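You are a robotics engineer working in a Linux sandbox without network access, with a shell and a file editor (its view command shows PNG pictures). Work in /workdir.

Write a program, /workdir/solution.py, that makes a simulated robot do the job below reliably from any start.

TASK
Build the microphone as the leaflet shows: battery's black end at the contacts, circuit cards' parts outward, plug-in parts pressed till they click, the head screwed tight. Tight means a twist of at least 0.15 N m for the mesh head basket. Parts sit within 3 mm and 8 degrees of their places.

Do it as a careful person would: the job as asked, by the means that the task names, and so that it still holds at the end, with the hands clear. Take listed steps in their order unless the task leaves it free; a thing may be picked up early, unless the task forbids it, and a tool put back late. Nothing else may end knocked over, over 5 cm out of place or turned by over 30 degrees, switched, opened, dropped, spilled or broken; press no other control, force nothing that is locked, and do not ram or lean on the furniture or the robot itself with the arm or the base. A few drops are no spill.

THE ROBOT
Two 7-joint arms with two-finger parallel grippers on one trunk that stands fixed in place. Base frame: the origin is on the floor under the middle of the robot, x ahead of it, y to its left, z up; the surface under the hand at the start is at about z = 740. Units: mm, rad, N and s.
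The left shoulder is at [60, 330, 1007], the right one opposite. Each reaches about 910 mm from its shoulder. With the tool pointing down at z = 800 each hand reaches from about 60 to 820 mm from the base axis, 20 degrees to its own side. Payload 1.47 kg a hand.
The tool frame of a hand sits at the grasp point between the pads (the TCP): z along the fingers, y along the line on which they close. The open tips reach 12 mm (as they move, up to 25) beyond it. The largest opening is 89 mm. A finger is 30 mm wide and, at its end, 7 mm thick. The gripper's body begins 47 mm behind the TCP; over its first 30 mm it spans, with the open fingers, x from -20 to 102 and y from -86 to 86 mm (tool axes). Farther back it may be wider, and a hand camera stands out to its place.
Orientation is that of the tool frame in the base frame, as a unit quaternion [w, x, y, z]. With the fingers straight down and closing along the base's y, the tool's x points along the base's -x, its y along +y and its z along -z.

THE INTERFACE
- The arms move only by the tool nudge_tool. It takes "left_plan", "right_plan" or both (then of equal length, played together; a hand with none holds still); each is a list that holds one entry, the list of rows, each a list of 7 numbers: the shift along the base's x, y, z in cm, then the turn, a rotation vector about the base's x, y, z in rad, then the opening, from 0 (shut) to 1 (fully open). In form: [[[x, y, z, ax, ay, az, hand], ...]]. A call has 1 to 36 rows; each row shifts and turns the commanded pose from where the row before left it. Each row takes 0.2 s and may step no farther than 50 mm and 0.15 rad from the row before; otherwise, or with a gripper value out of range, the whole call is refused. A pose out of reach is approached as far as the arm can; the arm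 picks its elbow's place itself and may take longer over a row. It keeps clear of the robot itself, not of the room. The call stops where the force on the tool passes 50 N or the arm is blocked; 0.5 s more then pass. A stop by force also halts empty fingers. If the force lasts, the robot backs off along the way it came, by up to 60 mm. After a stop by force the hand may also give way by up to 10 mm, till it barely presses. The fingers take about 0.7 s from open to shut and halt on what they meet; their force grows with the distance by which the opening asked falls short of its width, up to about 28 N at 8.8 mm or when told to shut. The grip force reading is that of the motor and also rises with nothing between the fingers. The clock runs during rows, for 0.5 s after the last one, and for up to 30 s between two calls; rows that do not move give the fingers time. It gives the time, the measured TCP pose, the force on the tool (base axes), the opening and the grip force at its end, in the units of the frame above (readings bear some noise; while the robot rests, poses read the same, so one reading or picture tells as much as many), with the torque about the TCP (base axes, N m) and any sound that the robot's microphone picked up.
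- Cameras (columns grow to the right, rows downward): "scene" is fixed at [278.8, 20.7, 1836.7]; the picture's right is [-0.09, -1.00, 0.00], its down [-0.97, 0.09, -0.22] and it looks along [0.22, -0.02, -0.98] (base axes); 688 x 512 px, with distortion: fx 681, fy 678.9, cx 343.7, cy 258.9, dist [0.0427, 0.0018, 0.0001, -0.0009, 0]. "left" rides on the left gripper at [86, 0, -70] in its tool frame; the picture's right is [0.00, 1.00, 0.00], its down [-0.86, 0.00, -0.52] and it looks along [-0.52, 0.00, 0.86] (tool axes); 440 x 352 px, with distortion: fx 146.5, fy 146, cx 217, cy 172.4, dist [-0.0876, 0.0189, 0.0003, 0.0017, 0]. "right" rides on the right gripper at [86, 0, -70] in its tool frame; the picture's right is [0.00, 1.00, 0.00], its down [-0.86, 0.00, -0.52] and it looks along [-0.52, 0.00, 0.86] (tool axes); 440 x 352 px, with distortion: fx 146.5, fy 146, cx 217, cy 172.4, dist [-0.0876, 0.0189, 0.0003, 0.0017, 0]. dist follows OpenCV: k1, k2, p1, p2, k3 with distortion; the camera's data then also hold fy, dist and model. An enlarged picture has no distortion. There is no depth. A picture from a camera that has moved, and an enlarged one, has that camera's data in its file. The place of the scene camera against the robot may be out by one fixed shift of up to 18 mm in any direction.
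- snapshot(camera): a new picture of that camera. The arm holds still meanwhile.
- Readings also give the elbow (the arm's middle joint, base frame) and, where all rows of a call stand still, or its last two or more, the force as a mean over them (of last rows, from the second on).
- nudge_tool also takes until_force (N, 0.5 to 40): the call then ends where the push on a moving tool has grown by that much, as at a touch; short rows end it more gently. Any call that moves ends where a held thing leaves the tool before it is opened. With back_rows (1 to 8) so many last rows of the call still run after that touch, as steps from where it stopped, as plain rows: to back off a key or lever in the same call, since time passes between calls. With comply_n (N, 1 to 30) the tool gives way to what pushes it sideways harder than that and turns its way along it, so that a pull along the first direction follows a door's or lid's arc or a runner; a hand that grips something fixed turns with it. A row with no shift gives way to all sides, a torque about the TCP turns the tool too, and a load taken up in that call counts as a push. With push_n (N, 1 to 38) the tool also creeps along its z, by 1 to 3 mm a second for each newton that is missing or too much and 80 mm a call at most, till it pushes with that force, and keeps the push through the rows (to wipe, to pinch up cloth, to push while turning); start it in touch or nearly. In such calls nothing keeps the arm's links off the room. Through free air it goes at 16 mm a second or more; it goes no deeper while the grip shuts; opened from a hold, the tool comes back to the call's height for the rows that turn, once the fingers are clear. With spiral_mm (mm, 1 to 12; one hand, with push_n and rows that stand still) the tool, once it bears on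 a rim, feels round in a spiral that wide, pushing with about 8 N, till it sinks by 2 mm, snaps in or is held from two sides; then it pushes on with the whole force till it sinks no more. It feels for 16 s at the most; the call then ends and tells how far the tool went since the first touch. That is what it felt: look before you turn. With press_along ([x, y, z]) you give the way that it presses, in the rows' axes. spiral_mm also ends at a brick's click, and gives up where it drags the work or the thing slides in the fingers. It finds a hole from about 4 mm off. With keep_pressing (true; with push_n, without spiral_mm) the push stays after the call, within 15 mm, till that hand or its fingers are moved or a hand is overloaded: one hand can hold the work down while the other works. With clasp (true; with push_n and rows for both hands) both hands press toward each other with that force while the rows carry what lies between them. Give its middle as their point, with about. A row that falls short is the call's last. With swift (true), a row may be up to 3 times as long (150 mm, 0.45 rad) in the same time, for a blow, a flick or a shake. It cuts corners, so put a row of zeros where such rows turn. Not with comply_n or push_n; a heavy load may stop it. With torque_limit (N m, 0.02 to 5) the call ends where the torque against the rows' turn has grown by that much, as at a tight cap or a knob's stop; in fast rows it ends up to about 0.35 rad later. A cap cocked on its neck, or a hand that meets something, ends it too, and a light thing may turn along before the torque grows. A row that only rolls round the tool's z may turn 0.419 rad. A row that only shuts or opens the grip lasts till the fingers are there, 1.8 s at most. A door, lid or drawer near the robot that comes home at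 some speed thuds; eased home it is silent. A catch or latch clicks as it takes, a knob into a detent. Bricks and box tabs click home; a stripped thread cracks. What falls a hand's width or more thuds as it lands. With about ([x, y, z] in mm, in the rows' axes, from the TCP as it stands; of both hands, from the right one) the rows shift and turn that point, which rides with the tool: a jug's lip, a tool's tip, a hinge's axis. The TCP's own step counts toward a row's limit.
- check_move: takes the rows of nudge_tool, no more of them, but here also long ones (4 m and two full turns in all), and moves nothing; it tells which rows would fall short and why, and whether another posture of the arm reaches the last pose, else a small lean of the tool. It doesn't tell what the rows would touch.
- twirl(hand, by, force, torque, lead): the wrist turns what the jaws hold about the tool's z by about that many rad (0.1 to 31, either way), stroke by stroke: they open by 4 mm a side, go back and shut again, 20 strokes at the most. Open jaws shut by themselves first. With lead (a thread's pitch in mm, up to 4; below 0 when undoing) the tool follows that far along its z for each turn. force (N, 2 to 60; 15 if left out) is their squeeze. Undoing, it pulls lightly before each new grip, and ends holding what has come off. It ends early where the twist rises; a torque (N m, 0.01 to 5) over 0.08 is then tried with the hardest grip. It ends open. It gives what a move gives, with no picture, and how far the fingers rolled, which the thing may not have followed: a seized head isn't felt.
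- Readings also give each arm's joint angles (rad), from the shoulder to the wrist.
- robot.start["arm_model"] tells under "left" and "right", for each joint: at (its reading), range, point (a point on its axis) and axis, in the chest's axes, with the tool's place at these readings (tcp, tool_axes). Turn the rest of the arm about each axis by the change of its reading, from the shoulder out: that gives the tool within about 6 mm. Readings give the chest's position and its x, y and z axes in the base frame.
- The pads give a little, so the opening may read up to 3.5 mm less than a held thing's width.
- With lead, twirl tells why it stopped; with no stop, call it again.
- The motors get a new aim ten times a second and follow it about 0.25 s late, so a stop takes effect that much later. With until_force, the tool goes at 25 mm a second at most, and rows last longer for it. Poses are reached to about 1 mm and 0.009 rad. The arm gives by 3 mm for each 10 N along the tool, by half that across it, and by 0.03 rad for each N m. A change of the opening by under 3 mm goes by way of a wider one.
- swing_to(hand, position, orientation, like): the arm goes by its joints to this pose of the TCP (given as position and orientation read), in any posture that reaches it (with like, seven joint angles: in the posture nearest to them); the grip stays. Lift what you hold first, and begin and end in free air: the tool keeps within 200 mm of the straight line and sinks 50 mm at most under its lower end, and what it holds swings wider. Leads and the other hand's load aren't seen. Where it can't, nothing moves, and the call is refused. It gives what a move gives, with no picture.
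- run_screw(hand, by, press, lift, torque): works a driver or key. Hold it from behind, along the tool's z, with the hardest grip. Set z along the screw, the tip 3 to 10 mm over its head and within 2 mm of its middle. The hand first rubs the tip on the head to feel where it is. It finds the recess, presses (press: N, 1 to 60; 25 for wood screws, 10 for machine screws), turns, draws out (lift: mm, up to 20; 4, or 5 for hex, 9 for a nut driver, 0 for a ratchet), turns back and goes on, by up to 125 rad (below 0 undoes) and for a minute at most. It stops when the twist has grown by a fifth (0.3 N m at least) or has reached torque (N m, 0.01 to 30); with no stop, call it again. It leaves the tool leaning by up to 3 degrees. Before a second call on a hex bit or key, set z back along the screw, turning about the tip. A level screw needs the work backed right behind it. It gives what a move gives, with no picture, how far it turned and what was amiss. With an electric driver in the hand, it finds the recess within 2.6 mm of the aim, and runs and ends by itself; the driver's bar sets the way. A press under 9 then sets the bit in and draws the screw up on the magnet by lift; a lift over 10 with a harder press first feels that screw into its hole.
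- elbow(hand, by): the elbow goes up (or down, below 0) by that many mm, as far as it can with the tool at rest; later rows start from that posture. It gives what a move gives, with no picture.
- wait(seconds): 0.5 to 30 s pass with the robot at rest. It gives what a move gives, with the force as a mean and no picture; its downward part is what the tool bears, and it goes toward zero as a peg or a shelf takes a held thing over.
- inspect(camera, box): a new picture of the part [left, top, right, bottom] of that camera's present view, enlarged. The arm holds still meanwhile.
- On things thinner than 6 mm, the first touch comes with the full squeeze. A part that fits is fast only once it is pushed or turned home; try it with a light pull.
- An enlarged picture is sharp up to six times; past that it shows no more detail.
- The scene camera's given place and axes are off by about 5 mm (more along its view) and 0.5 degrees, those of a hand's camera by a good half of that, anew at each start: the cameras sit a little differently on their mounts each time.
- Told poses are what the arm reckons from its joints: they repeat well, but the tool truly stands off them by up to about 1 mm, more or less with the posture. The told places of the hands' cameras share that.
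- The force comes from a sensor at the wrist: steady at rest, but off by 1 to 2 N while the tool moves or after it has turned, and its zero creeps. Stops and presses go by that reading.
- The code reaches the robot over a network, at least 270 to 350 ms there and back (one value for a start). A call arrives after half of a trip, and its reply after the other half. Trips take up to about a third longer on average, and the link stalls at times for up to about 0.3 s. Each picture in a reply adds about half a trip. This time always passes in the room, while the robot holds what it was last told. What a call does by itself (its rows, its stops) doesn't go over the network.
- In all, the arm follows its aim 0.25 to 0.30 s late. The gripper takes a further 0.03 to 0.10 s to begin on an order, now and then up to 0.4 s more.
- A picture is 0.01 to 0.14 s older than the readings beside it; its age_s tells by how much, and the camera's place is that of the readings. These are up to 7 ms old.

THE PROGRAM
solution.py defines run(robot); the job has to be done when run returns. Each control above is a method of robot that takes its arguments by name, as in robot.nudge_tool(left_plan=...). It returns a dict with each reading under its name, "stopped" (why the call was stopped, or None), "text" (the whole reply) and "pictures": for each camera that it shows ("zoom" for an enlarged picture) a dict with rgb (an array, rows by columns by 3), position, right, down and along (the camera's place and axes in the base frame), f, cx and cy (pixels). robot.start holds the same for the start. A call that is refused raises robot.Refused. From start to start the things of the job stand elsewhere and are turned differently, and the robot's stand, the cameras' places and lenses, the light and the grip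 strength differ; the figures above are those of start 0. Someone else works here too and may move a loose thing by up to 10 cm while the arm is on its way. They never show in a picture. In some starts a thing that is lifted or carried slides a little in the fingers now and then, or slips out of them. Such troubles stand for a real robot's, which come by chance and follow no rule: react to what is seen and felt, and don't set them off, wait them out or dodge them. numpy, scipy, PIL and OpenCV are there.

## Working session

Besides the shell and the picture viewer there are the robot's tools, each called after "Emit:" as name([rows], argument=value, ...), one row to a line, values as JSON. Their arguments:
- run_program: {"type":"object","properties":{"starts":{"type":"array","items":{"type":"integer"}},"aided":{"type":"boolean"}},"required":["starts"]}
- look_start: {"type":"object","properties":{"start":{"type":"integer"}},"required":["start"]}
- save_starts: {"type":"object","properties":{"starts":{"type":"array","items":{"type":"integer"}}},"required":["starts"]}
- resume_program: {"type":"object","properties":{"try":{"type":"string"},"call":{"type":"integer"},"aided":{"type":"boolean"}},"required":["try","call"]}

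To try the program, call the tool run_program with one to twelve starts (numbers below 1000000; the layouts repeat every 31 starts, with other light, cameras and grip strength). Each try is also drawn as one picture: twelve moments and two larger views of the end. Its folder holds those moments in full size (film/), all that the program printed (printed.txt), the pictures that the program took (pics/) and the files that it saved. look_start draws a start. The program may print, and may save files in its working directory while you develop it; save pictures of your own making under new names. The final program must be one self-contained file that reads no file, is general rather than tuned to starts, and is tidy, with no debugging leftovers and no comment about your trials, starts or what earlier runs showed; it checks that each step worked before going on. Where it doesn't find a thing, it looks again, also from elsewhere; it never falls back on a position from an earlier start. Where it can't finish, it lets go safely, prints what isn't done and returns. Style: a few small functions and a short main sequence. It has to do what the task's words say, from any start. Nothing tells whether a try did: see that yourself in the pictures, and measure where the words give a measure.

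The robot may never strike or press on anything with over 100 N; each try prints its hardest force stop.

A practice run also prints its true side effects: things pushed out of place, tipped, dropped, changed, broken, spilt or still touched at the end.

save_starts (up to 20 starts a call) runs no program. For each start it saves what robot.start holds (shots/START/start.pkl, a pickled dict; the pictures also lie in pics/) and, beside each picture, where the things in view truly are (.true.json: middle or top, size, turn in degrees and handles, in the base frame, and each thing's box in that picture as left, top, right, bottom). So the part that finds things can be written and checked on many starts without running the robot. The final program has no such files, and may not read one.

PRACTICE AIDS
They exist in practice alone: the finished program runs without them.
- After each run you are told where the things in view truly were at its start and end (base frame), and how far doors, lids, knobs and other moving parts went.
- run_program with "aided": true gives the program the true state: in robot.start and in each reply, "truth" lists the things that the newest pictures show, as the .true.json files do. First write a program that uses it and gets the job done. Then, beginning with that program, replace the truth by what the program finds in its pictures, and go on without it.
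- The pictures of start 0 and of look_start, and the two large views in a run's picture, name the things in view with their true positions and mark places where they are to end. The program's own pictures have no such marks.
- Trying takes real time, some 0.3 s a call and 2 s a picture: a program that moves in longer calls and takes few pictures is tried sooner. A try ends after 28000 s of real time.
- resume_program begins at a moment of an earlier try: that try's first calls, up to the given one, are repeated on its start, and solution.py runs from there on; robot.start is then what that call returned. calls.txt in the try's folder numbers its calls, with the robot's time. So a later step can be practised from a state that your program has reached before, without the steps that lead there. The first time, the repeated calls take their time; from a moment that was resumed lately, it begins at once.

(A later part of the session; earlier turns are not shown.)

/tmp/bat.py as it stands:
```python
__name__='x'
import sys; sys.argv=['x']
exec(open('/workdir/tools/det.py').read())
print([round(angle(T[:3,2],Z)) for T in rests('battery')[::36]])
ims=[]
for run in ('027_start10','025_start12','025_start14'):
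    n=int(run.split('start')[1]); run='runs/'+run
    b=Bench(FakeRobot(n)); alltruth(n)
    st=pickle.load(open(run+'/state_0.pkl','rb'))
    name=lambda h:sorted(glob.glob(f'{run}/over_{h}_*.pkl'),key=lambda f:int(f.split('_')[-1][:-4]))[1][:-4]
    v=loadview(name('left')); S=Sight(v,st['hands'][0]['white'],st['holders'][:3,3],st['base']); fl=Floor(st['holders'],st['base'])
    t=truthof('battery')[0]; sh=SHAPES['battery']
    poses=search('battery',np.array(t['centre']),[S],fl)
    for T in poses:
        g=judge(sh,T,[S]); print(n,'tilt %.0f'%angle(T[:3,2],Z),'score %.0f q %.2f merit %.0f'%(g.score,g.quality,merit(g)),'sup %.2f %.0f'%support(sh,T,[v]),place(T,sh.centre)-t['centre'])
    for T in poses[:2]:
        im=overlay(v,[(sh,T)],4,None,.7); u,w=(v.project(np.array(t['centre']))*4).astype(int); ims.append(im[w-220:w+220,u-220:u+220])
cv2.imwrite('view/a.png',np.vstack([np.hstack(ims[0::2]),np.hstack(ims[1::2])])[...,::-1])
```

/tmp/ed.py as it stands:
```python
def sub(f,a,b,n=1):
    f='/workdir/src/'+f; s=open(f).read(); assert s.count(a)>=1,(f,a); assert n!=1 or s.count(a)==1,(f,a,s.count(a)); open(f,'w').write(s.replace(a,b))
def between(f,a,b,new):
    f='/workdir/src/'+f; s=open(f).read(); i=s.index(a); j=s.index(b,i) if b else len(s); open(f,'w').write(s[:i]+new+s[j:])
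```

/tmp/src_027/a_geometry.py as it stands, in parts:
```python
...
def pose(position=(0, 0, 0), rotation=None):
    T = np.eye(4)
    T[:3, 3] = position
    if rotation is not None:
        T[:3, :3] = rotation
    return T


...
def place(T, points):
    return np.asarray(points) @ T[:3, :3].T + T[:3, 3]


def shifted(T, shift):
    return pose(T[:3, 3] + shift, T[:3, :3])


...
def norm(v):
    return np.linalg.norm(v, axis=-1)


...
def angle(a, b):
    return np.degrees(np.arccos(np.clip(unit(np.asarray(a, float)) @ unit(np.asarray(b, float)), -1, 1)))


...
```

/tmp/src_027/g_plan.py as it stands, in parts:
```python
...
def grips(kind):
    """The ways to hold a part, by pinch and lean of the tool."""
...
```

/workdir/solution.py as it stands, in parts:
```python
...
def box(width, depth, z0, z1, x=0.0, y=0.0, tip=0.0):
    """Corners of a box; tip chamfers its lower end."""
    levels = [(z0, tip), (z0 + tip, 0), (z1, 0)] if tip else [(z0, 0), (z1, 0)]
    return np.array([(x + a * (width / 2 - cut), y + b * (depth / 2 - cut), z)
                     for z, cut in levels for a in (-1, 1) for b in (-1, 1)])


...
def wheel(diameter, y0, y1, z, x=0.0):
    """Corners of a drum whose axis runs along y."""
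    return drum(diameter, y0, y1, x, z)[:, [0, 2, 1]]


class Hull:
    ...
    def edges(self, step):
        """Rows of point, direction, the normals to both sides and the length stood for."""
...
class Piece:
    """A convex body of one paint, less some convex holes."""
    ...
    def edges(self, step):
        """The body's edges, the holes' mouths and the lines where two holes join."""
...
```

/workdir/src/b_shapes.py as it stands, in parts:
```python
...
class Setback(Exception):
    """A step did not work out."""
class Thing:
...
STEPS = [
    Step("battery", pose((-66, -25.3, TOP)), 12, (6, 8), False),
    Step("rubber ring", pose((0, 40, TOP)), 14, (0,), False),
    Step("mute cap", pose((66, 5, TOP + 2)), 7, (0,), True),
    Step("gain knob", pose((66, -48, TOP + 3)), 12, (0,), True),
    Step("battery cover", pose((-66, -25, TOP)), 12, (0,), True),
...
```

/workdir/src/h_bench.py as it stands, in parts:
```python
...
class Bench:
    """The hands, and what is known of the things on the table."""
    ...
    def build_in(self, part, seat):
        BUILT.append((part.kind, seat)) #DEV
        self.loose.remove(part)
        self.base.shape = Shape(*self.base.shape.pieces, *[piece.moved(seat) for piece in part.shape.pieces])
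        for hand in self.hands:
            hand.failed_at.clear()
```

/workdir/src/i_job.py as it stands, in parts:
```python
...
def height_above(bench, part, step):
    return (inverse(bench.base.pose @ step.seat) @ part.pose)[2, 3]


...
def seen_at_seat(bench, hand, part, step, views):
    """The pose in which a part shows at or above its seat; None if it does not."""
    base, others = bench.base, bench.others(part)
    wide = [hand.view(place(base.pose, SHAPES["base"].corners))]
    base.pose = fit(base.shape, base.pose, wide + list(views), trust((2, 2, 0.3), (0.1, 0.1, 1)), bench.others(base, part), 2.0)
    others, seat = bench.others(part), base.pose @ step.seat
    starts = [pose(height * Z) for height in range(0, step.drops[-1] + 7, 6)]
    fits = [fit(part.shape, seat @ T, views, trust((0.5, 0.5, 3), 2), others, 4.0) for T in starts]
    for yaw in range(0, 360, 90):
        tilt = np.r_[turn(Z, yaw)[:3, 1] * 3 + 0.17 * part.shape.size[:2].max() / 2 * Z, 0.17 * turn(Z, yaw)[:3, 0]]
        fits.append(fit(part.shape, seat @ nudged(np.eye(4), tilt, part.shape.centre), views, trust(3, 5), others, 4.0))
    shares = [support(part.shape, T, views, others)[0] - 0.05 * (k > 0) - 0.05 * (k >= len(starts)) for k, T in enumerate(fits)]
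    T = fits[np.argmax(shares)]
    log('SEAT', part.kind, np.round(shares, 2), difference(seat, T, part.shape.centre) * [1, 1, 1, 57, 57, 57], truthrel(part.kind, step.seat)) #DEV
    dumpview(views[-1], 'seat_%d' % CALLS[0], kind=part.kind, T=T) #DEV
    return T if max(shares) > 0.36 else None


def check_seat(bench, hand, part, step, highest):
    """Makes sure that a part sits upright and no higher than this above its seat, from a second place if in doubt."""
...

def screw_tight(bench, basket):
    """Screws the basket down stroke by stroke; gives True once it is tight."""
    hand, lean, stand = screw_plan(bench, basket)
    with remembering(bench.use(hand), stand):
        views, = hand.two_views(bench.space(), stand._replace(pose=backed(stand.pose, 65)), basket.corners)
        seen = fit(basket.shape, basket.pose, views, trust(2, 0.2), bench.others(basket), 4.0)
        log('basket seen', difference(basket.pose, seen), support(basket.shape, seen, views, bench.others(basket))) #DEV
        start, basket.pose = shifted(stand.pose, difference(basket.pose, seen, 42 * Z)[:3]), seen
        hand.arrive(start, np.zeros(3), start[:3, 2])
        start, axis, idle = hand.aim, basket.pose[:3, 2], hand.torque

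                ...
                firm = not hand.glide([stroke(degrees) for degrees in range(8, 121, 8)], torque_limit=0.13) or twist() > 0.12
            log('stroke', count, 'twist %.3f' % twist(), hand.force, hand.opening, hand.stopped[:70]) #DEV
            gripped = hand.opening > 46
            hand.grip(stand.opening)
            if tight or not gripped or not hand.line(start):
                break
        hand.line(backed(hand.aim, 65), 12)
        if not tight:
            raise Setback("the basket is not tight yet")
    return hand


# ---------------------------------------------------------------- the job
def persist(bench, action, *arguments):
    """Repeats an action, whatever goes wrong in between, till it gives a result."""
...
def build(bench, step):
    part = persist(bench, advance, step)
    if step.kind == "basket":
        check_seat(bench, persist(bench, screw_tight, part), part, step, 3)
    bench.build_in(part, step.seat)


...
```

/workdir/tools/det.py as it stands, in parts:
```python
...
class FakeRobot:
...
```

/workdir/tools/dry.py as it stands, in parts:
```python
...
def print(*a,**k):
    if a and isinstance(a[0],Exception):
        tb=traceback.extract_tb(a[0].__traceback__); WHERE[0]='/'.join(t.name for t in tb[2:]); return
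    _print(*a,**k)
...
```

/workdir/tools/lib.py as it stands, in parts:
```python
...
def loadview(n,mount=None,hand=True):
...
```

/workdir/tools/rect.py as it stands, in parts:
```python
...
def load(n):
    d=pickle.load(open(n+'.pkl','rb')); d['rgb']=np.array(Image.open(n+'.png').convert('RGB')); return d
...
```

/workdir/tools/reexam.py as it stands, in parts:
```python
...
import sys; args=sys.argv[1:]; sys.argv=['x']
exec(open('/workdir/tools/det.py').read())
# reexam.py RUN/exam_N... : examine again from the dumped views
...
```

View /workdir/view/a.png

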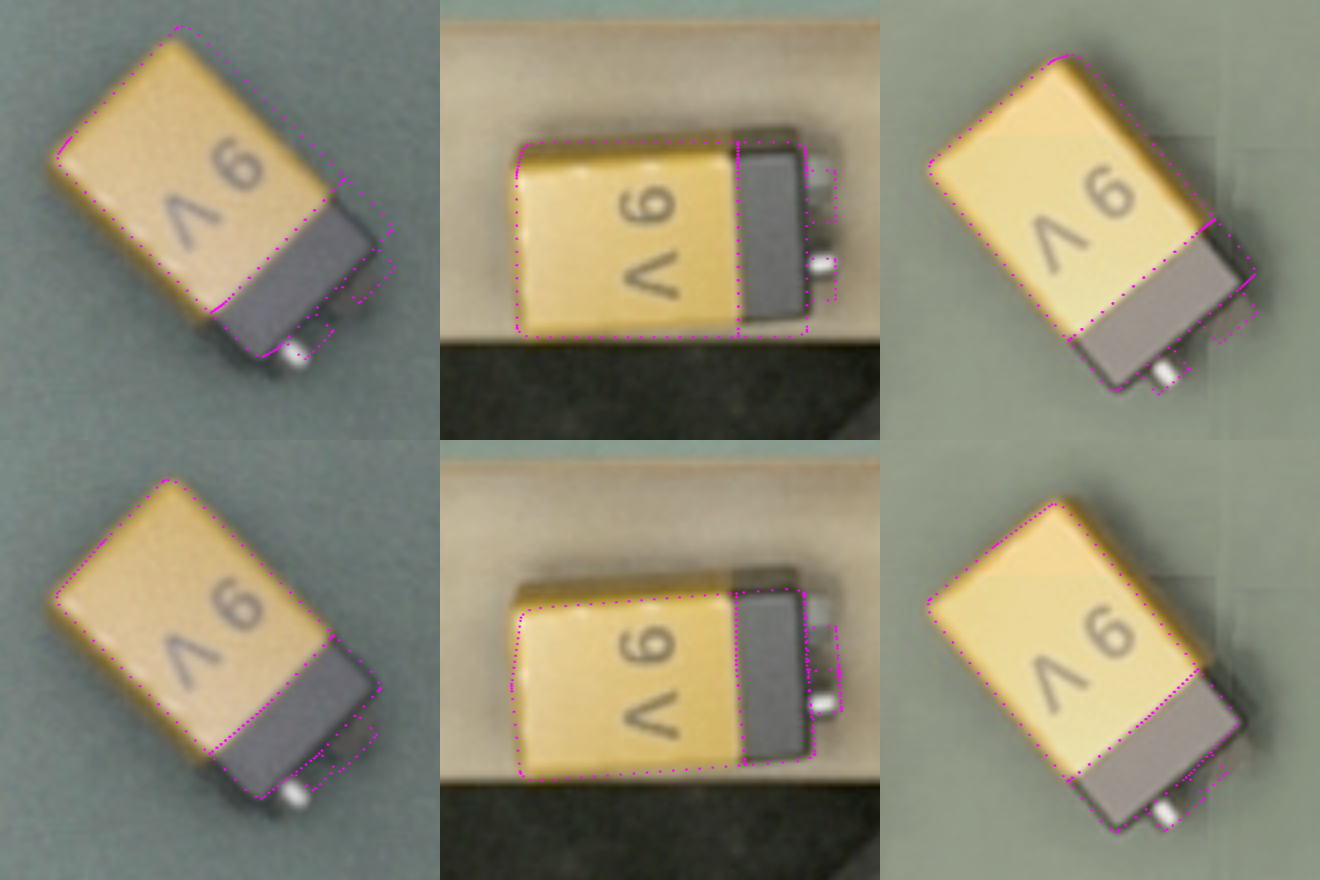

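```bash
cd /workdir && export OMP_NUM_THREADS=1 OPENBLAS_NUM_THREADS=1 && cp solution.py /tmp/sol_prev.py && cat > /tmp/e2.py <<'E'
exec(open('/tmp/ed.py').read())
between('b_shapes.py','def cell_block','TABLE =','''def softened(size, centre, radius):
    """Corners of a box with rounded edges."""
    cuts = {*itertools.permutations((0, 0.8, 0.8)), *itertools.permutations((0.23, 0.23, 0.8))}
    return np.vstack([box(2, 2, -1, 1) * (np.divide(size, 2) - np.multiply(radius, cut)) for cut in cuts]) + centre


CELL = softened((26.4, 44, 16.9), (0, -2.3, 8.45), 2.2)
''')
between('b_shapes.py','        Piece("yellow", cell_block','        Piece("steel", wheel(7.8','''        Piece("yellow", np.minimum(CELL, (np.inf, 9.3, np.inf))),
        Piece("black", np.maximum(CELL, (-np.inf, 9.3, -np.inf))),
''')
E
python3 /tmp/e2.py; ./build.sh dev/exp2.py; python3 /tmp/bat.py; cat tools/lib.py | head -20; grep -H "examine battery" runs/02[457]_start*/log.txt | awk '{print $1,$5,$6,$7,$8,$9,$10,$11}' | head -50
```

```text
[0, 90, 90, 90, 90]
10 tilt 0 score 1682 q 0.56 merit 1259 sup 0.62 343 [ 0.94  0.62 -0.37]
10 tilt 75 score 1286 q 0.50 merit 913 sup 0.60 281 [1.75 0.23 2.49]
10 tilt 105 score 1272 q 0.50 merit 901 sup 0.62 281 [1.73 0.22 2.68]
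12 tilt 1 score 1805 q 0.59 merit 1389 sup 0.57 349 [-1.26 -2.26 -0.39]
12 tilt 100 score 1324 q 0.52 merit 959 sup 0.47 281 [-2.2  -1.91  3.19]
12 tilt 79 score 1290 q 0.49 merit 903 sup 0.49 300 [-1.98 -2.96  3.66]
14 tilt 0 score 2027 q 0.67 merit 1664 sup 0.68 344 [-1.29  0.01 -0.29]
14 tilt 104 score 1532 q 0.61 merit 1193 sup 0.64 280 [-1.65  0.78  2.52]
14 tilt 76 score 1541 q 0.61 merit 1201 sup 0.65 281 [-1.68  0.78  2.63]
import sys,glob,pickle,os,time
sys.path.insert(0,'/workdir/tools')
exec(''.join(open(f).read() for f in sorted(glob.glob('/workdir/src/*.py'))))
from rect import tile
np.set_printoptions(precision=2,suppress=True,linewidth=200)
def loadview(n,mount=None,hand=True):
    d=pickle.load(open(n+'.pkl','rb'))
    if 'camera' in d:
        rgb=cv2.imread(n+'.jpg')[...,::-1].copy()
        cam=d['camera'] if mount is None else d['tool']@mount
        v=View(rgb,cam,d['f'],d['centre'],d['tool'] if d.get('tool') is not None else np.eye(4),d.get('opening',88))
        if not hand: v.blockers=[]
    else:
        rgb=cv2.imread(n+'.png')[...,::-1].copy()
        v=View(rgb,camera_pose(d),d['f'],(d['cx'],d['cy']),np.eye(4),88); v.blockers=[]
    v.d=d; v.name=n
    return v
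def overlay(v,items,k=2,crop=None,gamma=1,others=()):
    im=cv2.resize((255*(v.rgb/255.)**gamma).astype('u1'),None,fx=k,fy=k,interpolation=cv2.INTER_CUBIC)
    for n,(s,T) in enumerate(items):
runs/024_start1/log.txt:[93 battery ['2578/0.52', '2578/0.52', '240/0.09', '552/0.15', '0/0.00', '855/0.27']
runs/024_start1/log.txt:[208 battery cover ['5444/0.74', '4019/0.49', '4039/0.49', '5440/0.73', '5441/0.73',
runs/024_start2/log.txt:[129 battery ['2918/0.63', '2918/0.63', '581/0.17', '585/0.17', '728/0.15', '50/0.02']
runs/024_start2/log.txt:[281 battery cover ['4796/0.60', '3638/0.42', '4749/0.59', '3634/0.41', '4983/0.62',
runs/025_start12/log.txt:[93 battery ['2847/0.54', '2848/0.54', '66/0.02', '85/0.02', '1082/0.23', '62/0.02']
runs/025_start12/log.txt:[221 battery cover ['5789/0.78', '2856/0.34', '5788/0.78', '532/0.06', '510/0.06',
runs/025_start13/log.txt:[93 battery ['0/0.00'] (555.7,10.1,748.5) yaw -79.7 z(-0.000,0.001,1.00) [-0.06
runs/025_start13/log.txt:[136 battery ['2825/0.54', '2826/0.54', '1156/0.26', '819/0.19', '720/0.14', '423/0.14']
runs/025_start13/log.txt:[154 battery ['3032/0.58', '3033/0.58', '1770/0.40', '1097/0.25', '1149/0.22'] (509.7,49.3,748.5)
runs/025_start13/log.txt:[271 battery cover ['5338/0.68', '4167/0.47', '5337/0.68', '785/0.09', '106/0.01',
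runs/025_start13/log.txt:[292 battery cover ['7046/0.88', '5073/0.58', '7047/0.88', '1094/0.13', '1137/0.14',
runs/025_start14/log.txt:[93 battery ['3294/0.66', '3294/0.66', '1231/0.31', '649/0.17', '263/0.07', '502/0.20']
runs/025_start14/log.txt:[234 battery cover ['5133/0.77', '3818/0.48', '4255/0.60', '782/0.10', '297/0.04',
runs/025_start3/log.txt:[93 battery ['3254/0.71', '3254/0.71', '1494/0.36', '607/0.18', '899/0.24', '3257/0.71']
runs/025_start3/log.txt:[306 battery cover ['5949/0.80', '2831/0.33', '5949/0.80', '346/0.04', '409/0.05',
runs/025_start4/log.txt:[93 battery ['1694/0.35', '1694/0.35', '0/0.00', '0/0.00', '405/0.11', '236/0.08']
runs/025_start9/log.txt:[91 battery ['3013/0.68', '1988/0.46', '1099/0.27', '634/0.19', '643/0.20', '635/0.20',
runs/025_start9/log.txt:[107 battery ['3503/0.66', '3504/0.66', '1983/0.45', '1958/0.44', '1323/0.25', '0/0.00']
runs/025_start9/log.txt:[235 battery cover ['6439/0.81', '4759/0.54', '6439/0.81', '768/0.09', '1210/0.14',
runs/027_start10/log.txt:[93 battery ['3284/0.66', '3284/0.66', '1346/0.33', '389/0.12', '406/0.12', '253/0.07']
runs/027_start11/log.txt:[93 battery ['1911/0.40', '1911/0.40', '1679/0.43', '938/0.33', '911/0.32', '763/0.23']
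runs/027_start11/log.txt:[208 battery cover ['5613/0.75', '3952/0.48', '5614/0.75', '63/0.01', '739/0.09',
runs/027_start13/log.txt:[93 battery ['2925/0.57', '2927/0.57', '1181/0.27', '1074/0.24', '1313/0.26'] (555.3,10.2,749.1)
runs/027_start13/log.txt:[111 battery ['3121/0.59', '3120/0.59', '1342/0.30', '1325/0.25', '1272/0.29', '0/0.00']
runs/027_start13/log.txt:[149 battery ['1940/0.34', '1945/0.34', '738/0.14', '809/0.17', '840/0.18', '573/0.13']
runs/027_start13/log.txt:[154 battery ['1541/0.29', '678/0.12', '706/0.15', '372/0.08', '382/0.08'] (798.1,-125.7,774.2)
runs/027_start13/log.txt:[172 battery ['3158/0.60', '3157/0.60', '1204/0.27', '1082/0.24', '484/0.15', '531/0.16']
runs/027_start13/log.txt:[198 battery ['3000/0.57', '2999/0.57', '1421/0.30', '1434/0.30', '987/0.19'] (509.0,51.2,749.4)
runs/027_start13/log.txt:[323 battery cover ['5342/0.68', '4090/0.47', '5345/0.68', '610/0.07', '1210/0.16',
runs/027_start13/log.txt:[343 battery cover ['6351/0.79', '4530/0.52', '6365/0.80', '1095/0.13', '1135/0.14',
runs/027_start13/log.txt:[392 battery cover ['0/0.00'] (524.7,4.8,769.1) yaw 88.1 z(-0.432,0.902,-0.00)
runs/027_start13/log.txt:[436 battery cover ['2358/0.31', '3115/0.39', '2358/0.31'] (505.8,48.3,771.9) yaw
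runs/027_start13/log.txt:[440 battery cover ['5371/0.60', '5249/0.59', '4548/0.55', '2903/0.32', '1123/0.13',
runs/027_start13/log.txt:[461 battery cover ['3281/0.42', '1007/0.11', '3278/0.42', '3391/0.34', '495/0.06',
runs/027_start13/log.txt:[466 battery cover ['4652/0.71', '5414/0.66', '4652/0.71', '0/0.00', '1178/0.14',
runs/027_start13/log.txt:[471 battery cover ['3208/0.42', '2890/0.30', '3208/0.42', '864/0.10', '944/0.11',
runs/027_start13/log.txt:[492 battery cover ['4137/0.54', '3629/0.45', '4124/0.54', '3616/0.45', '4137/0.54',
runs/027_start17/log.txt:[93 battery ['2742/0.55', '0/0.00', '658/0.15', '0/0.00', '293/0.06', '2742/0.55',
runs/027_start17/log.txt:[289 battery cover ['6126/0.82', '3649/0.43', '6126/0.82', '781/0.09', '693/0.08',
runs/027_start4/log.txt:[93 battery ['2686/0.54', '2685/0.54', '103/0.03', '158/0.04', '520/0.16', '488/0.15']
runs/027_start5/log.txt:[93 battery ['3536/0.75', '3534/0.75', '823/0.25', '865/0.27', '1106/0.36', '1171/0.38']
runs/027_start5/log.txt:[112 battery ['3214/0.64', '3214/0.64', '1229/0.31', '1248/0.32', '1168/0.23', '368/0.10']
runs/027_start5/log.txt:[140 battery ['2469/0.48', '2469/0.48', '733/0.14', '680/0.13', '1875/0.37', '980/0.19']
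runs/027_start5/log.txt:[264 battery cover ['5447/0.66', '4026/0.44', '5446/0.66', '987/0.11', '989/0.11',
```

```bash
cd /workdir && export OMP_NUM_THREADS=1 OPENBLAS_NUM_THREADS=1 && cat > tools/reseat.py <<'E'
__name__='x'
import sys; args=sys.argv[1:]; sys.argv=['x']
exec(open('/workdir/tools/det.py').read())
# reseat.py GLOB : the seat check again, from the dumped views
for f in sorted(sum([glob.glob(a+'/seat_*.pkl') for a in args],[])):
    v=loadview(f[:-4]); kind=v.d['kind']; run=os.path.dirname(f); call=int(f.split('_')[-1][:-4])
    sts=[pickle.load(open(s,'rb')) for s in glob.glob(run+'/state_*.pkl')]; sts.sort(key=lambda s:s['calls'])
    st=[s for s in sts if s['calls']<=call][-1]; nxt=([s for s in sts if s['calls']>=call and s['step']>st['step']]+[st])[0]; step=STEPS[st['step']]
    if step.kind!=kind:
        st=[s for s in sts if s['calls']<call][-1]; step=STEPS[st['step']]; nxt=sts[sts.index(st)+1] if st is not sts[-1] else st
    if step.clicks or step.kind!=kind: continue
    b=Bench(FakeRobot(0)); b.base.pose,b.holders.pose,b.leaflet.pose=nxt['base'],st['holders'],st['leaflet']; b.loose=[]
    for k,seat in st['built']: t=Thing(k); b.loose.append(t); b.build_in(t,seat)
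    TRUTH.clear(); TRUTH.update(v.d['truth']); out=[]; log=lambda *x:out.append(x); h=b.hands[0]; h.view=lambda *a:v
    part=Thing(kind); part.pose=seen_at_seat(b,h,part,step,[v])
    ok=part.pose is not None and height_above(b,part,step)<(9 if kind=='basket' else 3) and angle(part.pose[:3,2],Z)<6
    o=out[-1]; print(f[5:-4],kind,'OK' if ok else 'REJECT','%.2f@%d'%(o[2].max(),o[2].argmax()),'dz %.1f tilt %.1f'%(o[3][2],norm(o[3][3:5])),o[4][8:],flush=True)
E
(python3 tools/reexam.py 027_start10/exam_93 027_start11/exam_93 027_start13/exam_149 027_start13/exam_154 025_start4/exam_93 027_start5/exam_140 027_start13/exam_436 027_start13/exam_471 027_start13/exam_323 > /tmp/o1.txt 2>&1 &); python3 tools/reseat.py 'runs/027_start*' 2>&1 | cut -c1-150; cat /tmp/o1.txt
```

```text
027_start10/seat_120 battery OK 0.68@0 dz 0.5 tilt 0.7  [0.64 0.92 1.55] yaw 0 tilt 0 foot 25
027_start10/seat_149 rubber ring OK 0.73@4 dz 1.2 tilt 0.7  [ 0.02 -0.4   1.5 ] yaw 9 tilt 0 foot 25
027_start11/seat_116 battery OK 0.74@0 dz 0.8 tilt 0.3  [0.35 1.   1.55] yaw -0 tilt 0 foot 25
027_start11/seat_145 rubber ring OK 0.86@0 dz 0.7 tilt 0.5  [0.  0.  1.5] yaw -36 tilt 0 foot 25
027_start11/seat_299 card REJECT 0.23@8 dz 50.1 tilt 1.7  [-13.98   0.     0.7 ] yaw -1 tilt 0 foot 65
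027_start11/seat_354 card OK 0.78@0 dz 0.0 tilt 0.5  [1.02 0.   0.7 ] yaw -1 tilt 0 foot 65
027_start11/seat_384 tube OK 0.80@2 dz -0.8 tilt 0.2  [1.  0.  0.8] yaw -2 tilt 180 foot 59
027_start11/seat_517 brass ring OK 0.87@0 dz 0.9 tilt 0.5  [ 0.   -1.    1.05] yaw 30 tilt 0 foot 135
027_start11/seat_551 basket OK 0.73@0 dz 6.5 tilt 0.3  [0.01 0.7  5.65] yaw -30 tilt 0 foot 148
027_start11/seat_603 basket OK 0.78@0 dz 3.2 tilt 0.3  [0.01 0.7  1.65] yaw -39 tilt 0 foot 143
027_start13/seat_138 battery REJECT 0.68@3 dz 4.1 tilt 9.0  [-0.08 -2.64  2.55] yaw 1 tilt 9 foot 23
027_start13/seat_144 battery REJECT 0.72@3 dz 5.9 tilt 10.0  [-0.08 -2.64  2.55] yaw 1 tilt 9 foot 23
027_start13/seat_223 battery REJECT 0.64@3 dz 6.5 tilt 10.2  [ 0.92 -3.64  3.55] yaw 0 tilt 10 foot 23
027_start13/seat_229 battery REJECT 0.71@6 dz 4.0 tilt 10.5  [ 0.92 -3.64  3.55] yaw 0 tilt 10 foot 23
027_start13/seat_255 rubber ring OK 0.79@2 dz 1.8 tilt 0.4  [ 0.6  -0.02  0.5 ] yaw 35 tilt 1 foot 24
027_start13/seat_586 card OK 0.54@0 dz 0.1 tilt 0.1  [ 1.54 13.91 -0.3 ] yaw 0 tilt 1 foot 64
027_start13/seat_617 card REJECT 0.87@9 dz 2.1 tilt 8.7  [ 1.54 -1.09 -0.3 ] yaw 0 tilt 1 foot 64
027_start13/seat_729 tube OK 0.84@0 dz -0.2 tilt 0.2  [ 1.91  0.95 -0.2 ] yaw -22 tilt 179 foot 58
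027_start13/seat_881 brass ring OK 0.78@1 dz -0.1 tilt 0.3  [ 3.91 -0.05  1.05] yaw -1 tilt 1 foot 134
027_start13/seat_916 basket OK 0.82@0 dz 7.1 tilt 0.2  [ 2.91 -0.05  5.65] yaw -5 tilt 1 foot 146
027_start13/seat_971 basket OK 0.79@0 dz 3.3 tilt 0.7  [ 3.91 -0.05  0.65] yaw -13 tilt 1 foot 142
027_start13/seat_977 basket OK 0.71@0 dz 1.0 tilt 0.1  [ 3.91 -0.05  0.65] yaw -13 tilt 1 foot 142
027_start17/seat_117 battery OK 0.76@0 dz 1.1 tilt 0.8  [-1.04 -0.5   1.55] yaw 0 tilt 0 foot 25
027_start17/seat_149 rubber ring OK 0.78@0 dz 1.1 tilt 0.3  [0.51 0.15 1.5 ] yaw -35 tilt 0 foot 25
027_start17/seat_385 card REJECT 0.65@9 dz 2.3 tilt 9.7  [ -1.09 -14.8    0.7 ] yaw -2 tilt 1 foot 65
027_start17/seat_418 card OK 0.82@0 dz -2.4 tilt 0.6  [0.91 0.2  0.7 ] yaw -1 tilt 0 foot 65
027_start17/seat_453 tube OK 0.75@0 dz -0.6 tilt 0.1  [0.51 0.15 0.8 ] yaw -40 tilt 0 foot 59
027_start17/seat_576 brass ring OK 0.85@0 dz 0.8 tilt 0.5  [-0.49 -0.85  1.05] yaw -31 tilt 0 foot 135
027_start17/seat_604 basket OK 0.70@0 dz 7.8 tilt 0.1  [0.51 0.15 5.65] yaw 17 tilt 0 foot 148
027_start17/seat_672 basket OK 0.62@2 dz 4.2 tilt 0.5  [-0.49  0.15  1.65] yaw 7 tilt 0 foot 143
027_start4/seat_119 battery OK 0.67@6 dz 3.0 tilt 1.2  [1.35 1.   1.55] yaw -0 tilt 0 foot 25
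027_start4/seat_145 rubber ring OK 0.83@0 dz 0.9 tilt 0.4  [ 1.  -0.   1.5] yaw -7 tilt 0 foot 25
027_start5/seat_165 battery REJECT 0.64@3 dz 5.8 tilt 9.9  [ 0.39 -2.68  4.55] yaw -1 tilt 9 foot 25
027_start5/seat_171 battery REJECT 0.75@0 dz 4.3 tilt 2.2  [ 0.39 -2.68  4.55] yaw -1 tilt 9 foot 25
027_start5/seat_199 rubber ring OK 0.77@3 dz 1.5 tilt 0.8  [-0.21  0.9   1.5 ] yaw 35 tilt 0 foot 25
027_start5/seat_507 card OK 0.76@0 dz 0.2 tilt 0.1  [ 0.28 14.86  0.7 ] yaw 2 tilt 0 foot 65
027_start5/seat_535 card OK 0.77@0 dz -0.7 tilt 1.1  [-0.72 -0.14  0.7 ] yaw 1 tilt 0 foot 65
027_start5/seat_562 tube OK 0.80@0 dz -0.7 tilt 0.4  [-0.21  0.9   0.8 ] yaw 31 tilt 0 foot 59
027_start5/seat_679 brass ring OK 0.83@0 dz 1.0 tilt 0.2  [-1.21  0.9   1.05] yaw -45 tilt 0 foot 135
027_start5/seat_710 basket OK 0.80@0 dz 7.2 tilt 1.3  [-0.21 -0.1   5.65] yaw -2 tilt 0 foot 148
027_start5/seat_716 basket OK 0.60@0 dz 4.8 tilt 0.3  [-0.21 -0.1   5.65] yaw -2 tilt 0 foot 148
027_start5/seat_771 basket OK 0.78@0 dz 3.4 tilt 0.7  [-0.21 -0.1   1.65] yaw -12 tilt 0 foot 143
027_start5/seat_777 basket OK 0.70@0 dz 2.0 tilt 0.1  [-0.21 -0.1   1.65] yaw -12 tilt 0 foot 143
027_start10/exam_93 battery ['3556/0.66', '3556/0.66'] 6 sup 0.72 vs live 0.4 mm 1 deg  mat [ 0.3 -0.1] 2s
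027_start11/exam_93 battery ['2354/0.42', '2354/0.42'] 6 sup 0.64 vs live 0.2 mm 1 deg  mat [0.9 1. ] 2s
027_start13/exam_149 battery ['2139/0.38', '2139/0.38'] 6 sup 0.81 vs live 0.5 mm 3 deg  mat [0. 0.] 2s
027_start13/exam_154 battery ['1680/0.32', '1680/0.32'] 5 sup 0.71 vs live 0.4 mm 1 deg  mat [ 1.6 -0. ] 2s
025_start4/exam_93 battery ['1789/0.34', '1789/0.34'] 5 sup 0.69 vs live 0.2 mm 1 deg  mat [ 0.7 -0.3] 2s
027_start5/exam_140 battery ['2792/0.53', '2792/0.53'] 6 sup 0.64 vs live 0.5 mm 1 deg  mat [0. 0.] 2s
027_start13/exam_436 battery cover ['1884/0.24', '3379/0.41'] 3 sup 0.73 vs live 0.1 mm 0 deg  mat [1.6 0. ] 1s
027_start13/exam_471 battery cover ['4767/0.58', '4767/0.58'] 6 sup 0.72 vs live 1.3 mm 3 deg  mat [0. 0.] 2s
027_start13/exam_323 battery cover ['5543/0.69', '5543/0.69'] 6 sup 0.81 vs live 0.3 mm 0 deg  mat [0. 0.] 1s
```

```bash
cd /workdir && sed -n '/STATE 0/,/STATE 1 /p' runs/027_start5/log.txt | grep -v "went\|arrive" | cut -c1-210 | tail -22; echo; sed -n '/STATE 0/,/STATE 1 /p' runs/027_start13/log.txt | grep -v "went\|arrive\|relay spot" | cut -c1-210 | grep -v "^.*survey" | head -60
```

```text
[129 238s 393r]     nudge_tool {} {'right hand out of reach, approached as far as the arm can': 'row 1 (row 1: the arm is stretched; short by 6.0 mm and 0.0 rad)'}
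[130 239s 395r]     nudge_tool {} {'right hand out of reach, approached as far as the arm can': 'row 1 (row 1: the arm is stretched; short by 5.0 mm and 0.0 rad)'}
[130 239s 395r]    short [ 4.87  0.69 -7.16  0.    0.    0.  ] [ 0.39  1.35 -0.64  0.39  0.59  1.32  0.24]
[130 239s 395r] SETBACK the right hand did not get to its place: 
[130 239s 396r] relay spot [585.63  55.09 748.53] onward 15 of 61 5.164147811850322
[130 239s 396r] ===== relay battery 4.7 slope 9
[132 246s 406r] hold 0.77 0.81 48.7 [-0.08  0.09  0.19  0.04 -0.87 -0.  ] [-0.75  0.04  0.89  0.09 -1.29  0.01]
[133 249s 410r]     nudge_tool {'until_force': 4} {'stopped': 'stopped in row 7 (right hand): the force on the tool changed by as much as was asked; the '}
[133 249s 410r] set down battery -0.3548398926103573 (585.9,55.0,748.7) yaw -90.0 z(-0.001,0.016,1.00)
[135 252s 413r] ===== battery right 5.2 48.7 [-6.16  0.   13.83] lean 30 slope 30 68.7
[140 263s 426r] examine battery ['2469/0.48', '2469/0.48', '733/0.14', '680/0.13', '1875/0.37', '980/0.19'] (586.4,55.9,749.1) yaw -91.3 z(-0.007,0.011,1.00) [ 0.4   0.81  0.57 -0.53 -0.45 -1.28]
[145 272s 433r] at part [-0.18 -0.74  0.28] [ 0.1 -0.3  0.2]
[148 275s 439r] hold 0.88 0.88 49.3 [-0.19 -0.29 -0.09 -0.12 -0.19 -0.25] [ 0.03 -0.26 -0.52 -0.07  0.95 -0.29]
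[156 291s 460r] hold 0.78 0.79 49.3 [ 0.1  -0.   -0.39 -0.06  1.5  -0.08] [ 0.25  0.01 -0.55 -0.07  1.67 -0.06]
[156 291s 461r] refit base [0.72 0.81] [ 0.87 -0.97 -0.89 -0.17  0.04 -0.12] [0.42 0.18 0.44] (729.1,-162.3,748.4) yaw 176.1 z(0.002,0.003,1.00)
[159 297s 465r]     nudge_tool {'until_force': 4} {'stopped': 'stopped in row 3 (right hand): the force on the tool changed by as much as was asked; the '}
[159 297s 465r] touch: left 5.5 of 6.0 [-0.5  0.1  0.5]
[161 302s 475r]    push 10 {'spiral_mm': 3} [-0.3 -0.1  0.8]
[161 302s 475r] pushed: left 0.3  [-0.3 -0.1  0.8] [-0.71 -1.53  6.31 -1.23 -1.23 -0.14]
[165 304s 479r] SEAT battery [0.4  0.48 0.2 ] [ 0.01 -0.63  5.28 -4.43  1.77  5.54] TRUE off [ 0.39 -2.68  4.8 ] yaw -1 tilt 9 foot 25
[171 314s 487r] SEAT battery [0.48 0.42 0.37] [ 0.49 -0.27  1.92 -1.11  2.76  0.9 ] TRUE off [ 0.39 -2.68  4.8 ] yaw -1 tilt 9 foot 25
[171 314s 487r] STATE 1 at call 171

[87 99s 282r] STATE 0 at call 87
[87 99s 286r] ===== battery right 4.2 48.7 [-3.68  0.   10.22] lean 15 slope 15 68.7
[93 160s 311r] examine battery ['2925/0.57', '2927/0.57', '1181/0.27', '1074/0.24', '1313/0.26'] (555.3,10.2,749.1) yaw -79.5 z(0.005,-0.015,1.00) [ 0.7  -1.22  0.13  1.04  1.75  0.72]
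[98 170s 316r] at part [-0.67  0.34 -0.33] [-0.4 -0.2  0.3]
[101 174s 323r] hold 0.68 0.84 48.7 [-0.04  0.25  0.53 -0.12  1.77 -0.01] [-1.28  0.28  1.84 -0.12  1.93 -0.  ]
[101 174s 325r] ===== relay battery 3.8 slope 13
[103 178s 329r] hold 0.82 0.83 48.7 [-0.04  0.07  0.06 -0.06  0.32 -0.02] [-0.42  0.1   0.45 -0.05  0.31 -0.03]
[104 181s 332r] set down battery -1.202510698731885 (508.2,50.4,748.0) yaw -89.8 z(-0.004,-0.007,1.00)
[106 184s 336r] ===== battery right 4.2 48.7 [-3.68  0.   10.22] lean 15 slope 15 68.7
[111 190s 342r] examine battery ['3121/0.59', '3120/0.59', '1342/0.30', '1325/0.25', '1272/0.29', '0/0.00'] (508.8,50.7,748.5) yaw -90.1 z(-0.004,0.015,1.00) [ 0.61  0.51 -0.46 -0.83 -0.22 -0.32]
[116 199s 351r] at part [-0.85 -0.56  0.41] [0.3 0.3 0. ]
[119 203s 359r] hold 0.79 0.82 48.7 [-0.04  0.21  0.46  0.13 -1.58 -0.2 ] [-0.85  0.26  1.    0.08  3.49 -0.16]
[126 212s 374r] hold 0.61 0.77 48.7 [ 0.04  0.18  0.25 -0.03  2.74  0.03] [-1.1   0.1   1.53  0.26  4.13 -0.16]
[126 212s 374r] refit base [0.67 0.65] [-0.01 -0.45 -0.4   0.17  0.16  0.06] [-0.12 -0.28  0.12] (731.8,-150.3,746.5) yaw -177.8 z(0.029,-0.002,1.00)
[129 218s 379r]     nudge_tool {} {'right hand out of reach, approached as far as the arm can': 'row 1 (row 1: the arm is stretched; short by 9.0 mm and 0.0 rad)'}
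[131 221s 383r]     nudge_tool {} {'right hand out of reach, approached as far as the arm can': 'row 1 (row 1: the arm is stretched; short by 8.0 mm and 0.0 rad)'}
[132 223s 385r]     nudge_tool {'until_force': 4} {'stopped': 'stopped in row 3 (right hand): the force on the tool changed by as much as was asked; the '}
[132 223s 385r] touch: left 6.0 of 6.0 [ 0.5 -0.1  0.7]
[134 228s 399r]    push 10 {'spiral_mm': 3} [-0.1 -0.4  1.5]
[134 228s 399r] pushed: left 0.3  [-0.1 -0.4  1.5] [-0.45 -1.84  6.36 -1.13 -1.22  0.59]
[138 231s 404r] SEAT battery [0.57 0.53 0.4 ] [-0.02 -0.7   3.16  1.35  1.66 -2.42] TRUE off [-0.08 -2.64  2.8 ] yaw 1 tilt 9 foot 23
[144 239s 412r] SEAT battery [0.59 0.57 0.37] [ 0.66 -1.39  3.85 -2.51  1.25  0.56] TRUE off [-0.08 -2.64  2.8 ] yaw 1 tilt 9 foot 23
[144 239s 412r] SETBACK the battery does not sit in its place
[144 239s 444r] ===== battery right 5.5 48.7 [-0.85  0.    5.32] lean 15 slope 16 68.7
[149 276s 467r] examine battery ['1940/0.34', '1945/0.34', '738/0.14', '809/0.17', '840/0.18', '573/0.13'] (797.9,-126.2,773.1) yaw -177.0 z(0.016,0.182,0.98) [-0.07 -1.43  0.56 -7.99 -1.97  0.78]
[149 276s 562r] ===== battery right 5.4 26.4 [ 0.    8.74 11.03] lean 30 slope 19 46.4
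[154 314s 584r] examine battery ['1541/0.29', '678/0.12', '706/0.15', '372/0.08', '382/0.08'] (798.1,-125.7,774.2) yaw -177.1 z(-0.002,0.174,0.98) [ 0.11  0.35  1.19  0.44 -1.02 -0.15]
[159 324s 589r] at part [ 0.43 -0.07  0.05] [ 0.  -0.5  0.3]
[162 327s 594r] hold 0.63 0.46 26.9 [-1.01  0.01 -0.98 -0.1  -1.45  0.06] [ 2.18 -0.02  1.17 -0.01  8.    0.15]
[162 327s 598r] ===== relay battery 3.9 slope 26
[164 334s 605r] hold 0.65 0.66 26.9 [ 0.    0.   -0.07 -0.06  0.02 -0.03] [ 0.33  0.01 -0.42 -0.05  0.23 -0.02]
[165 337s 607r]     nudge_tool {'until_force': 4} {'stopped': 'stopped in row 7 (right hand): the force on the tool changed by as much as was asked; the '}
[165 337s 607r] set down battery 0.7591488847602932 (508.6,51.3,749.9) yaw -179.6 z(0.003,0.002,1.00)
[167 340s 612r] ===== battery right 4.3 48.7 [-3.68  0.   10.22] lean 15 slope 15 68.7
[172 349s 621r] examine battery ['3158/0.60', '3157/0.60', '1204/0.27', '1082/0.24', '484/0.15', '531/0.16'] (507.6,51.1,747.9) yaw -176.2 z(0.013,0.005,1.00) [-0.97 -0.18 -1.15 -0.24  0.76  3.45]
[175 356s 626r] at part [-0.15  0.    0.05] [ 0.   0.  -0.2]
[178 360s 632r] hold 0.76 0.78 49.2 [-0.44  0.17 -0.11  0.08 -1.26 -0.27] [-1.09  0.22  0.25  0.11  3.92 -0.31]
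[185 368s 644r] hold 0.67 0.75 49.2 [-0.15  0.01  0.2   0.06 -0.64 -0.04] [-0.8   0.06  0.56 -0.    5.1  -0.01]
[185 368s 644r] refit base [0.69 0.76] [-2.26 -0.19  0.18 -0.1  -0.26 -0.21] [-0.2  -0.25 -0.44] (729.0,-149.9,746.1) yaw -178.1 z(0.025,-0.000,1.00)
[187 373s 646r]     nudge_tool {} {'right hand out of reach, approached as far as the arm can': 'row 1 (row 1: the arm is stretched; short by 5.0 mm and 0.0 rad)'}
[188 374s 647r]     nudge_tool {} {'right hand out of reach, approached as far as the arm can': 'row 1 (row 1: the arm is stretched; short by 4.0 mm and 0.0 rad)'}
[188 374s 647r]    short [ 3.82  1.16 -7.55 -0.    0.    0.  ] [ 0.32  1.32 -0.16  0.41  0.12  1.25  0.24]
[188 374s 647r] SETBACK the right hand did not get to its place: 
[188 374s 650r] ===== relay battery 5.2 slope 11
[190 381s 657r] hold 0.82 0.84 49.2 [-0.07  0.05  0.14 -0.01 -0.01 -0.14] [-0.48  0.06  0.57 -0.01 -0.07 -0.15]
[191 384s 661r] set down battery -0.8159205857486995 (509.3,50.3,748.3) yaw -89.7 z(-0.000,0.002,1.00)
[193 387s 666r] ===== battery right 5.6 48.7 [-3.68  0.   10.22] lean 15 slope 15 68.7
[198 398s 676r] examine battery ['3000/0.57', '2999/0.57', '1421/0.30', '1434/0.30', '987/0.19'] (509.0,51.2,749.4) yaw -90.0 z(0.003,0.008,1.00) [-0.19  0.9   0.41 -0.47  0.18 -0.24]
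[201 405s 680r] at part [0.09 0.92 0.03] [-0.1  0.   0.2]
[204 408s 685r] hold 0.81 0.86 48.7 [ 0.04 -0.2  -0.06  0.1   1.08  0.15] [ 0.1  -0.15 -0.25  0.16  2.63  0.13]
[212 424s 704r] hold 0.76 0.78 48.7 [ 0.07  0.01 -0.21  0.02  1.79 -0.06] [-0.03  0.01 -0.08  0.02  2.02 -0.05]
[212 424s 704r] refit base [0.76 0.82] [ 0.87  0.1  -0.13 -0.04 -0.06 -0.16] [0.44 0.12 0.57] (730.3,-149.7,746.6) yaw -178.2 z(0.024,0.000,1.00)
[217 432s 711r]     nudge_tool {'until_force': 4} {'stopped': 'stopped in row 3 (right hand): the force on the tool changed by as much as was asked; the '}
[217 432s 711r] touch: left 6.8 of 6.0 [0.  0.  0.2]
[219 447s 733r]    push 10 {'spiral_mm': 3} [ 0.6 -0.5  0.9]
[219 447s 733r] pushed: left 1.7  [ 0.6 -0.5  0.9] [-1.63 -5.08  7.73 -0.76 -1.58  0.34]
[223 450s 736r] SEAT battery [0.29 0.24 0.19] [ 0.15 -0.4   3.97 -1.92  0.35  1.75] TRUE off [ 0.92 -3.64  3.8 ] yaw 0 tilt 10 foot 23
[229 460s 742r] SEAT battery [0.56 0.41 0.37] [ 0.88  0.14  1.97 -4.29 -0.27  0.7 ] TRUE off [ 0.92 -3.64  3.8 ] yaw 0 tilt 10 foot 23
[229 460s 742r] STATE 1 at call 229
```

```bash
cd /workdir && export OMP_NUM_THREADS=1 OPENBLAS_NUM_THREADS=1 && cat > /tmp/e3.py <<'E'
exec(open('/tmp/ed.py').read())
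sub('i_job.py','''    for yaw in range(0, 360, 90):
        tilt =''','''    for yaw in range(0, 360, 90) if part.shape.size[2] < 20 else ():
        tilt =''')
sub('i_job.py','''def screw_tight(bench, basket):
    """Screws the basket down stroke by stroke; gives True once it is tight."""
    hand, lean, stand''','''def screw_tight(bench, basket, step):
    """Screws the basket down stroke by stroke; gives True once it is tight and seen in its place."""
    basket.pose = bench.base.pose @ shifted(step.seat, 4 * Z)
    hand, lean, stand''')
sub('i_job.py','''            raise Setback("the basket is not tight yet")
    return hand
''','''            raise Setback("the basket is not tight yet")
    check_seat(bench, hand, basket, step, 3.5)
    return True
''')
sub('i_job.py','''        check_seat(bench, persist(bench, screw_tight, part), part, step, 3)''','''        persist(bench, screw_tight, part, step)''')
E
python3 /tmp/e3.py; ./build.sh dev/exp2.py; cat tools/dry.py | head -30; python3 - <<'E'
exec(open('/workdir/tools/lib.py').read())
for k in ('battery','mute cap','battery cover'): g=grips(k); print(k,len(g),sum(len(f.poses) for f in g),min(f.costs.min() for f in g))
E
```

```text
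__name__='x'
exec(open('/workdir/tools/planall.py').read().replace("'planall' in sys.argv[0]","0"))
V=int(os.environ.get('V',0)); OUT=[]
def log(*a):
    if V: print(*a)
    if a and a[0]=='=====': OUT.append(f"{a[1][:7] if a[1]!='battery cover' else 'cover'}:{a[2][0]}{float(a[3]):.0f}")
    if a and a[0] in('===== relay','===== hand over','===== put away'): OUT.append(a[0][6:].upper()+(str(a[1]) if 'hand' in a[0] else ''))
    if a and a[0]=='SETBACK': OUT.append(f'**{a[1]} @{WHERE[0]}**')
WHERE=['']
_print=print
def print(*a,**k):
    if a and isinstance(a[0],Exception):
        tb=traceback.extract_tb(a[0].__traceback__); WHERE[0]='/'.join(t.name for t in tb[2:]); return
    _print(*a,**k)
def glide(s,poses,**o):
    for T in poses:
        (q,),(ok,)=s.arm.solve([T],s.joints); s.joints=q
    s.pose=s.aim=poses[-1]; s.opening=max(s.asked,s.width if s.load else 0); s.stopped=''; CALLS[0]+=1
    if s.load: s.load.pose=s.pose@s.grasp
    if not ok: OUT.append('(unreached)')
    return True
Hand.glide=glide; Hand.view=lambda *a,**k:None
def swing(s,goal): s.pose=s.aim=goal; s.joints=s.arm.solve([goal])[0][0]
Hand.swing=swing
def examine(b,hand,part,views): part.examined=True
Bench.examine=examine; Bench.refit_base=lambda *a:0; Bench.read_overviews=lambda *a:0
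overview=lambda h:0
check_hold=lambda h:0; fit=lambda s,T,*a,**k:T; support=lambda *a:0
def close_on(hand,part,goal,width): hand.line(goal,6); hand.asked=0; hand.opening=width
def feel_home(bench,hand,step,drop): hand.line(shifted(hand.aim,-(height_above(bench,hand.load,step)-drop)*Z)); hand.heard='snap'; return True
battery 144 7916 0.1860571265281644
mute cap 48 2868 0.22037262803916277
battery cover 48 2436 0.1676579368770699
```

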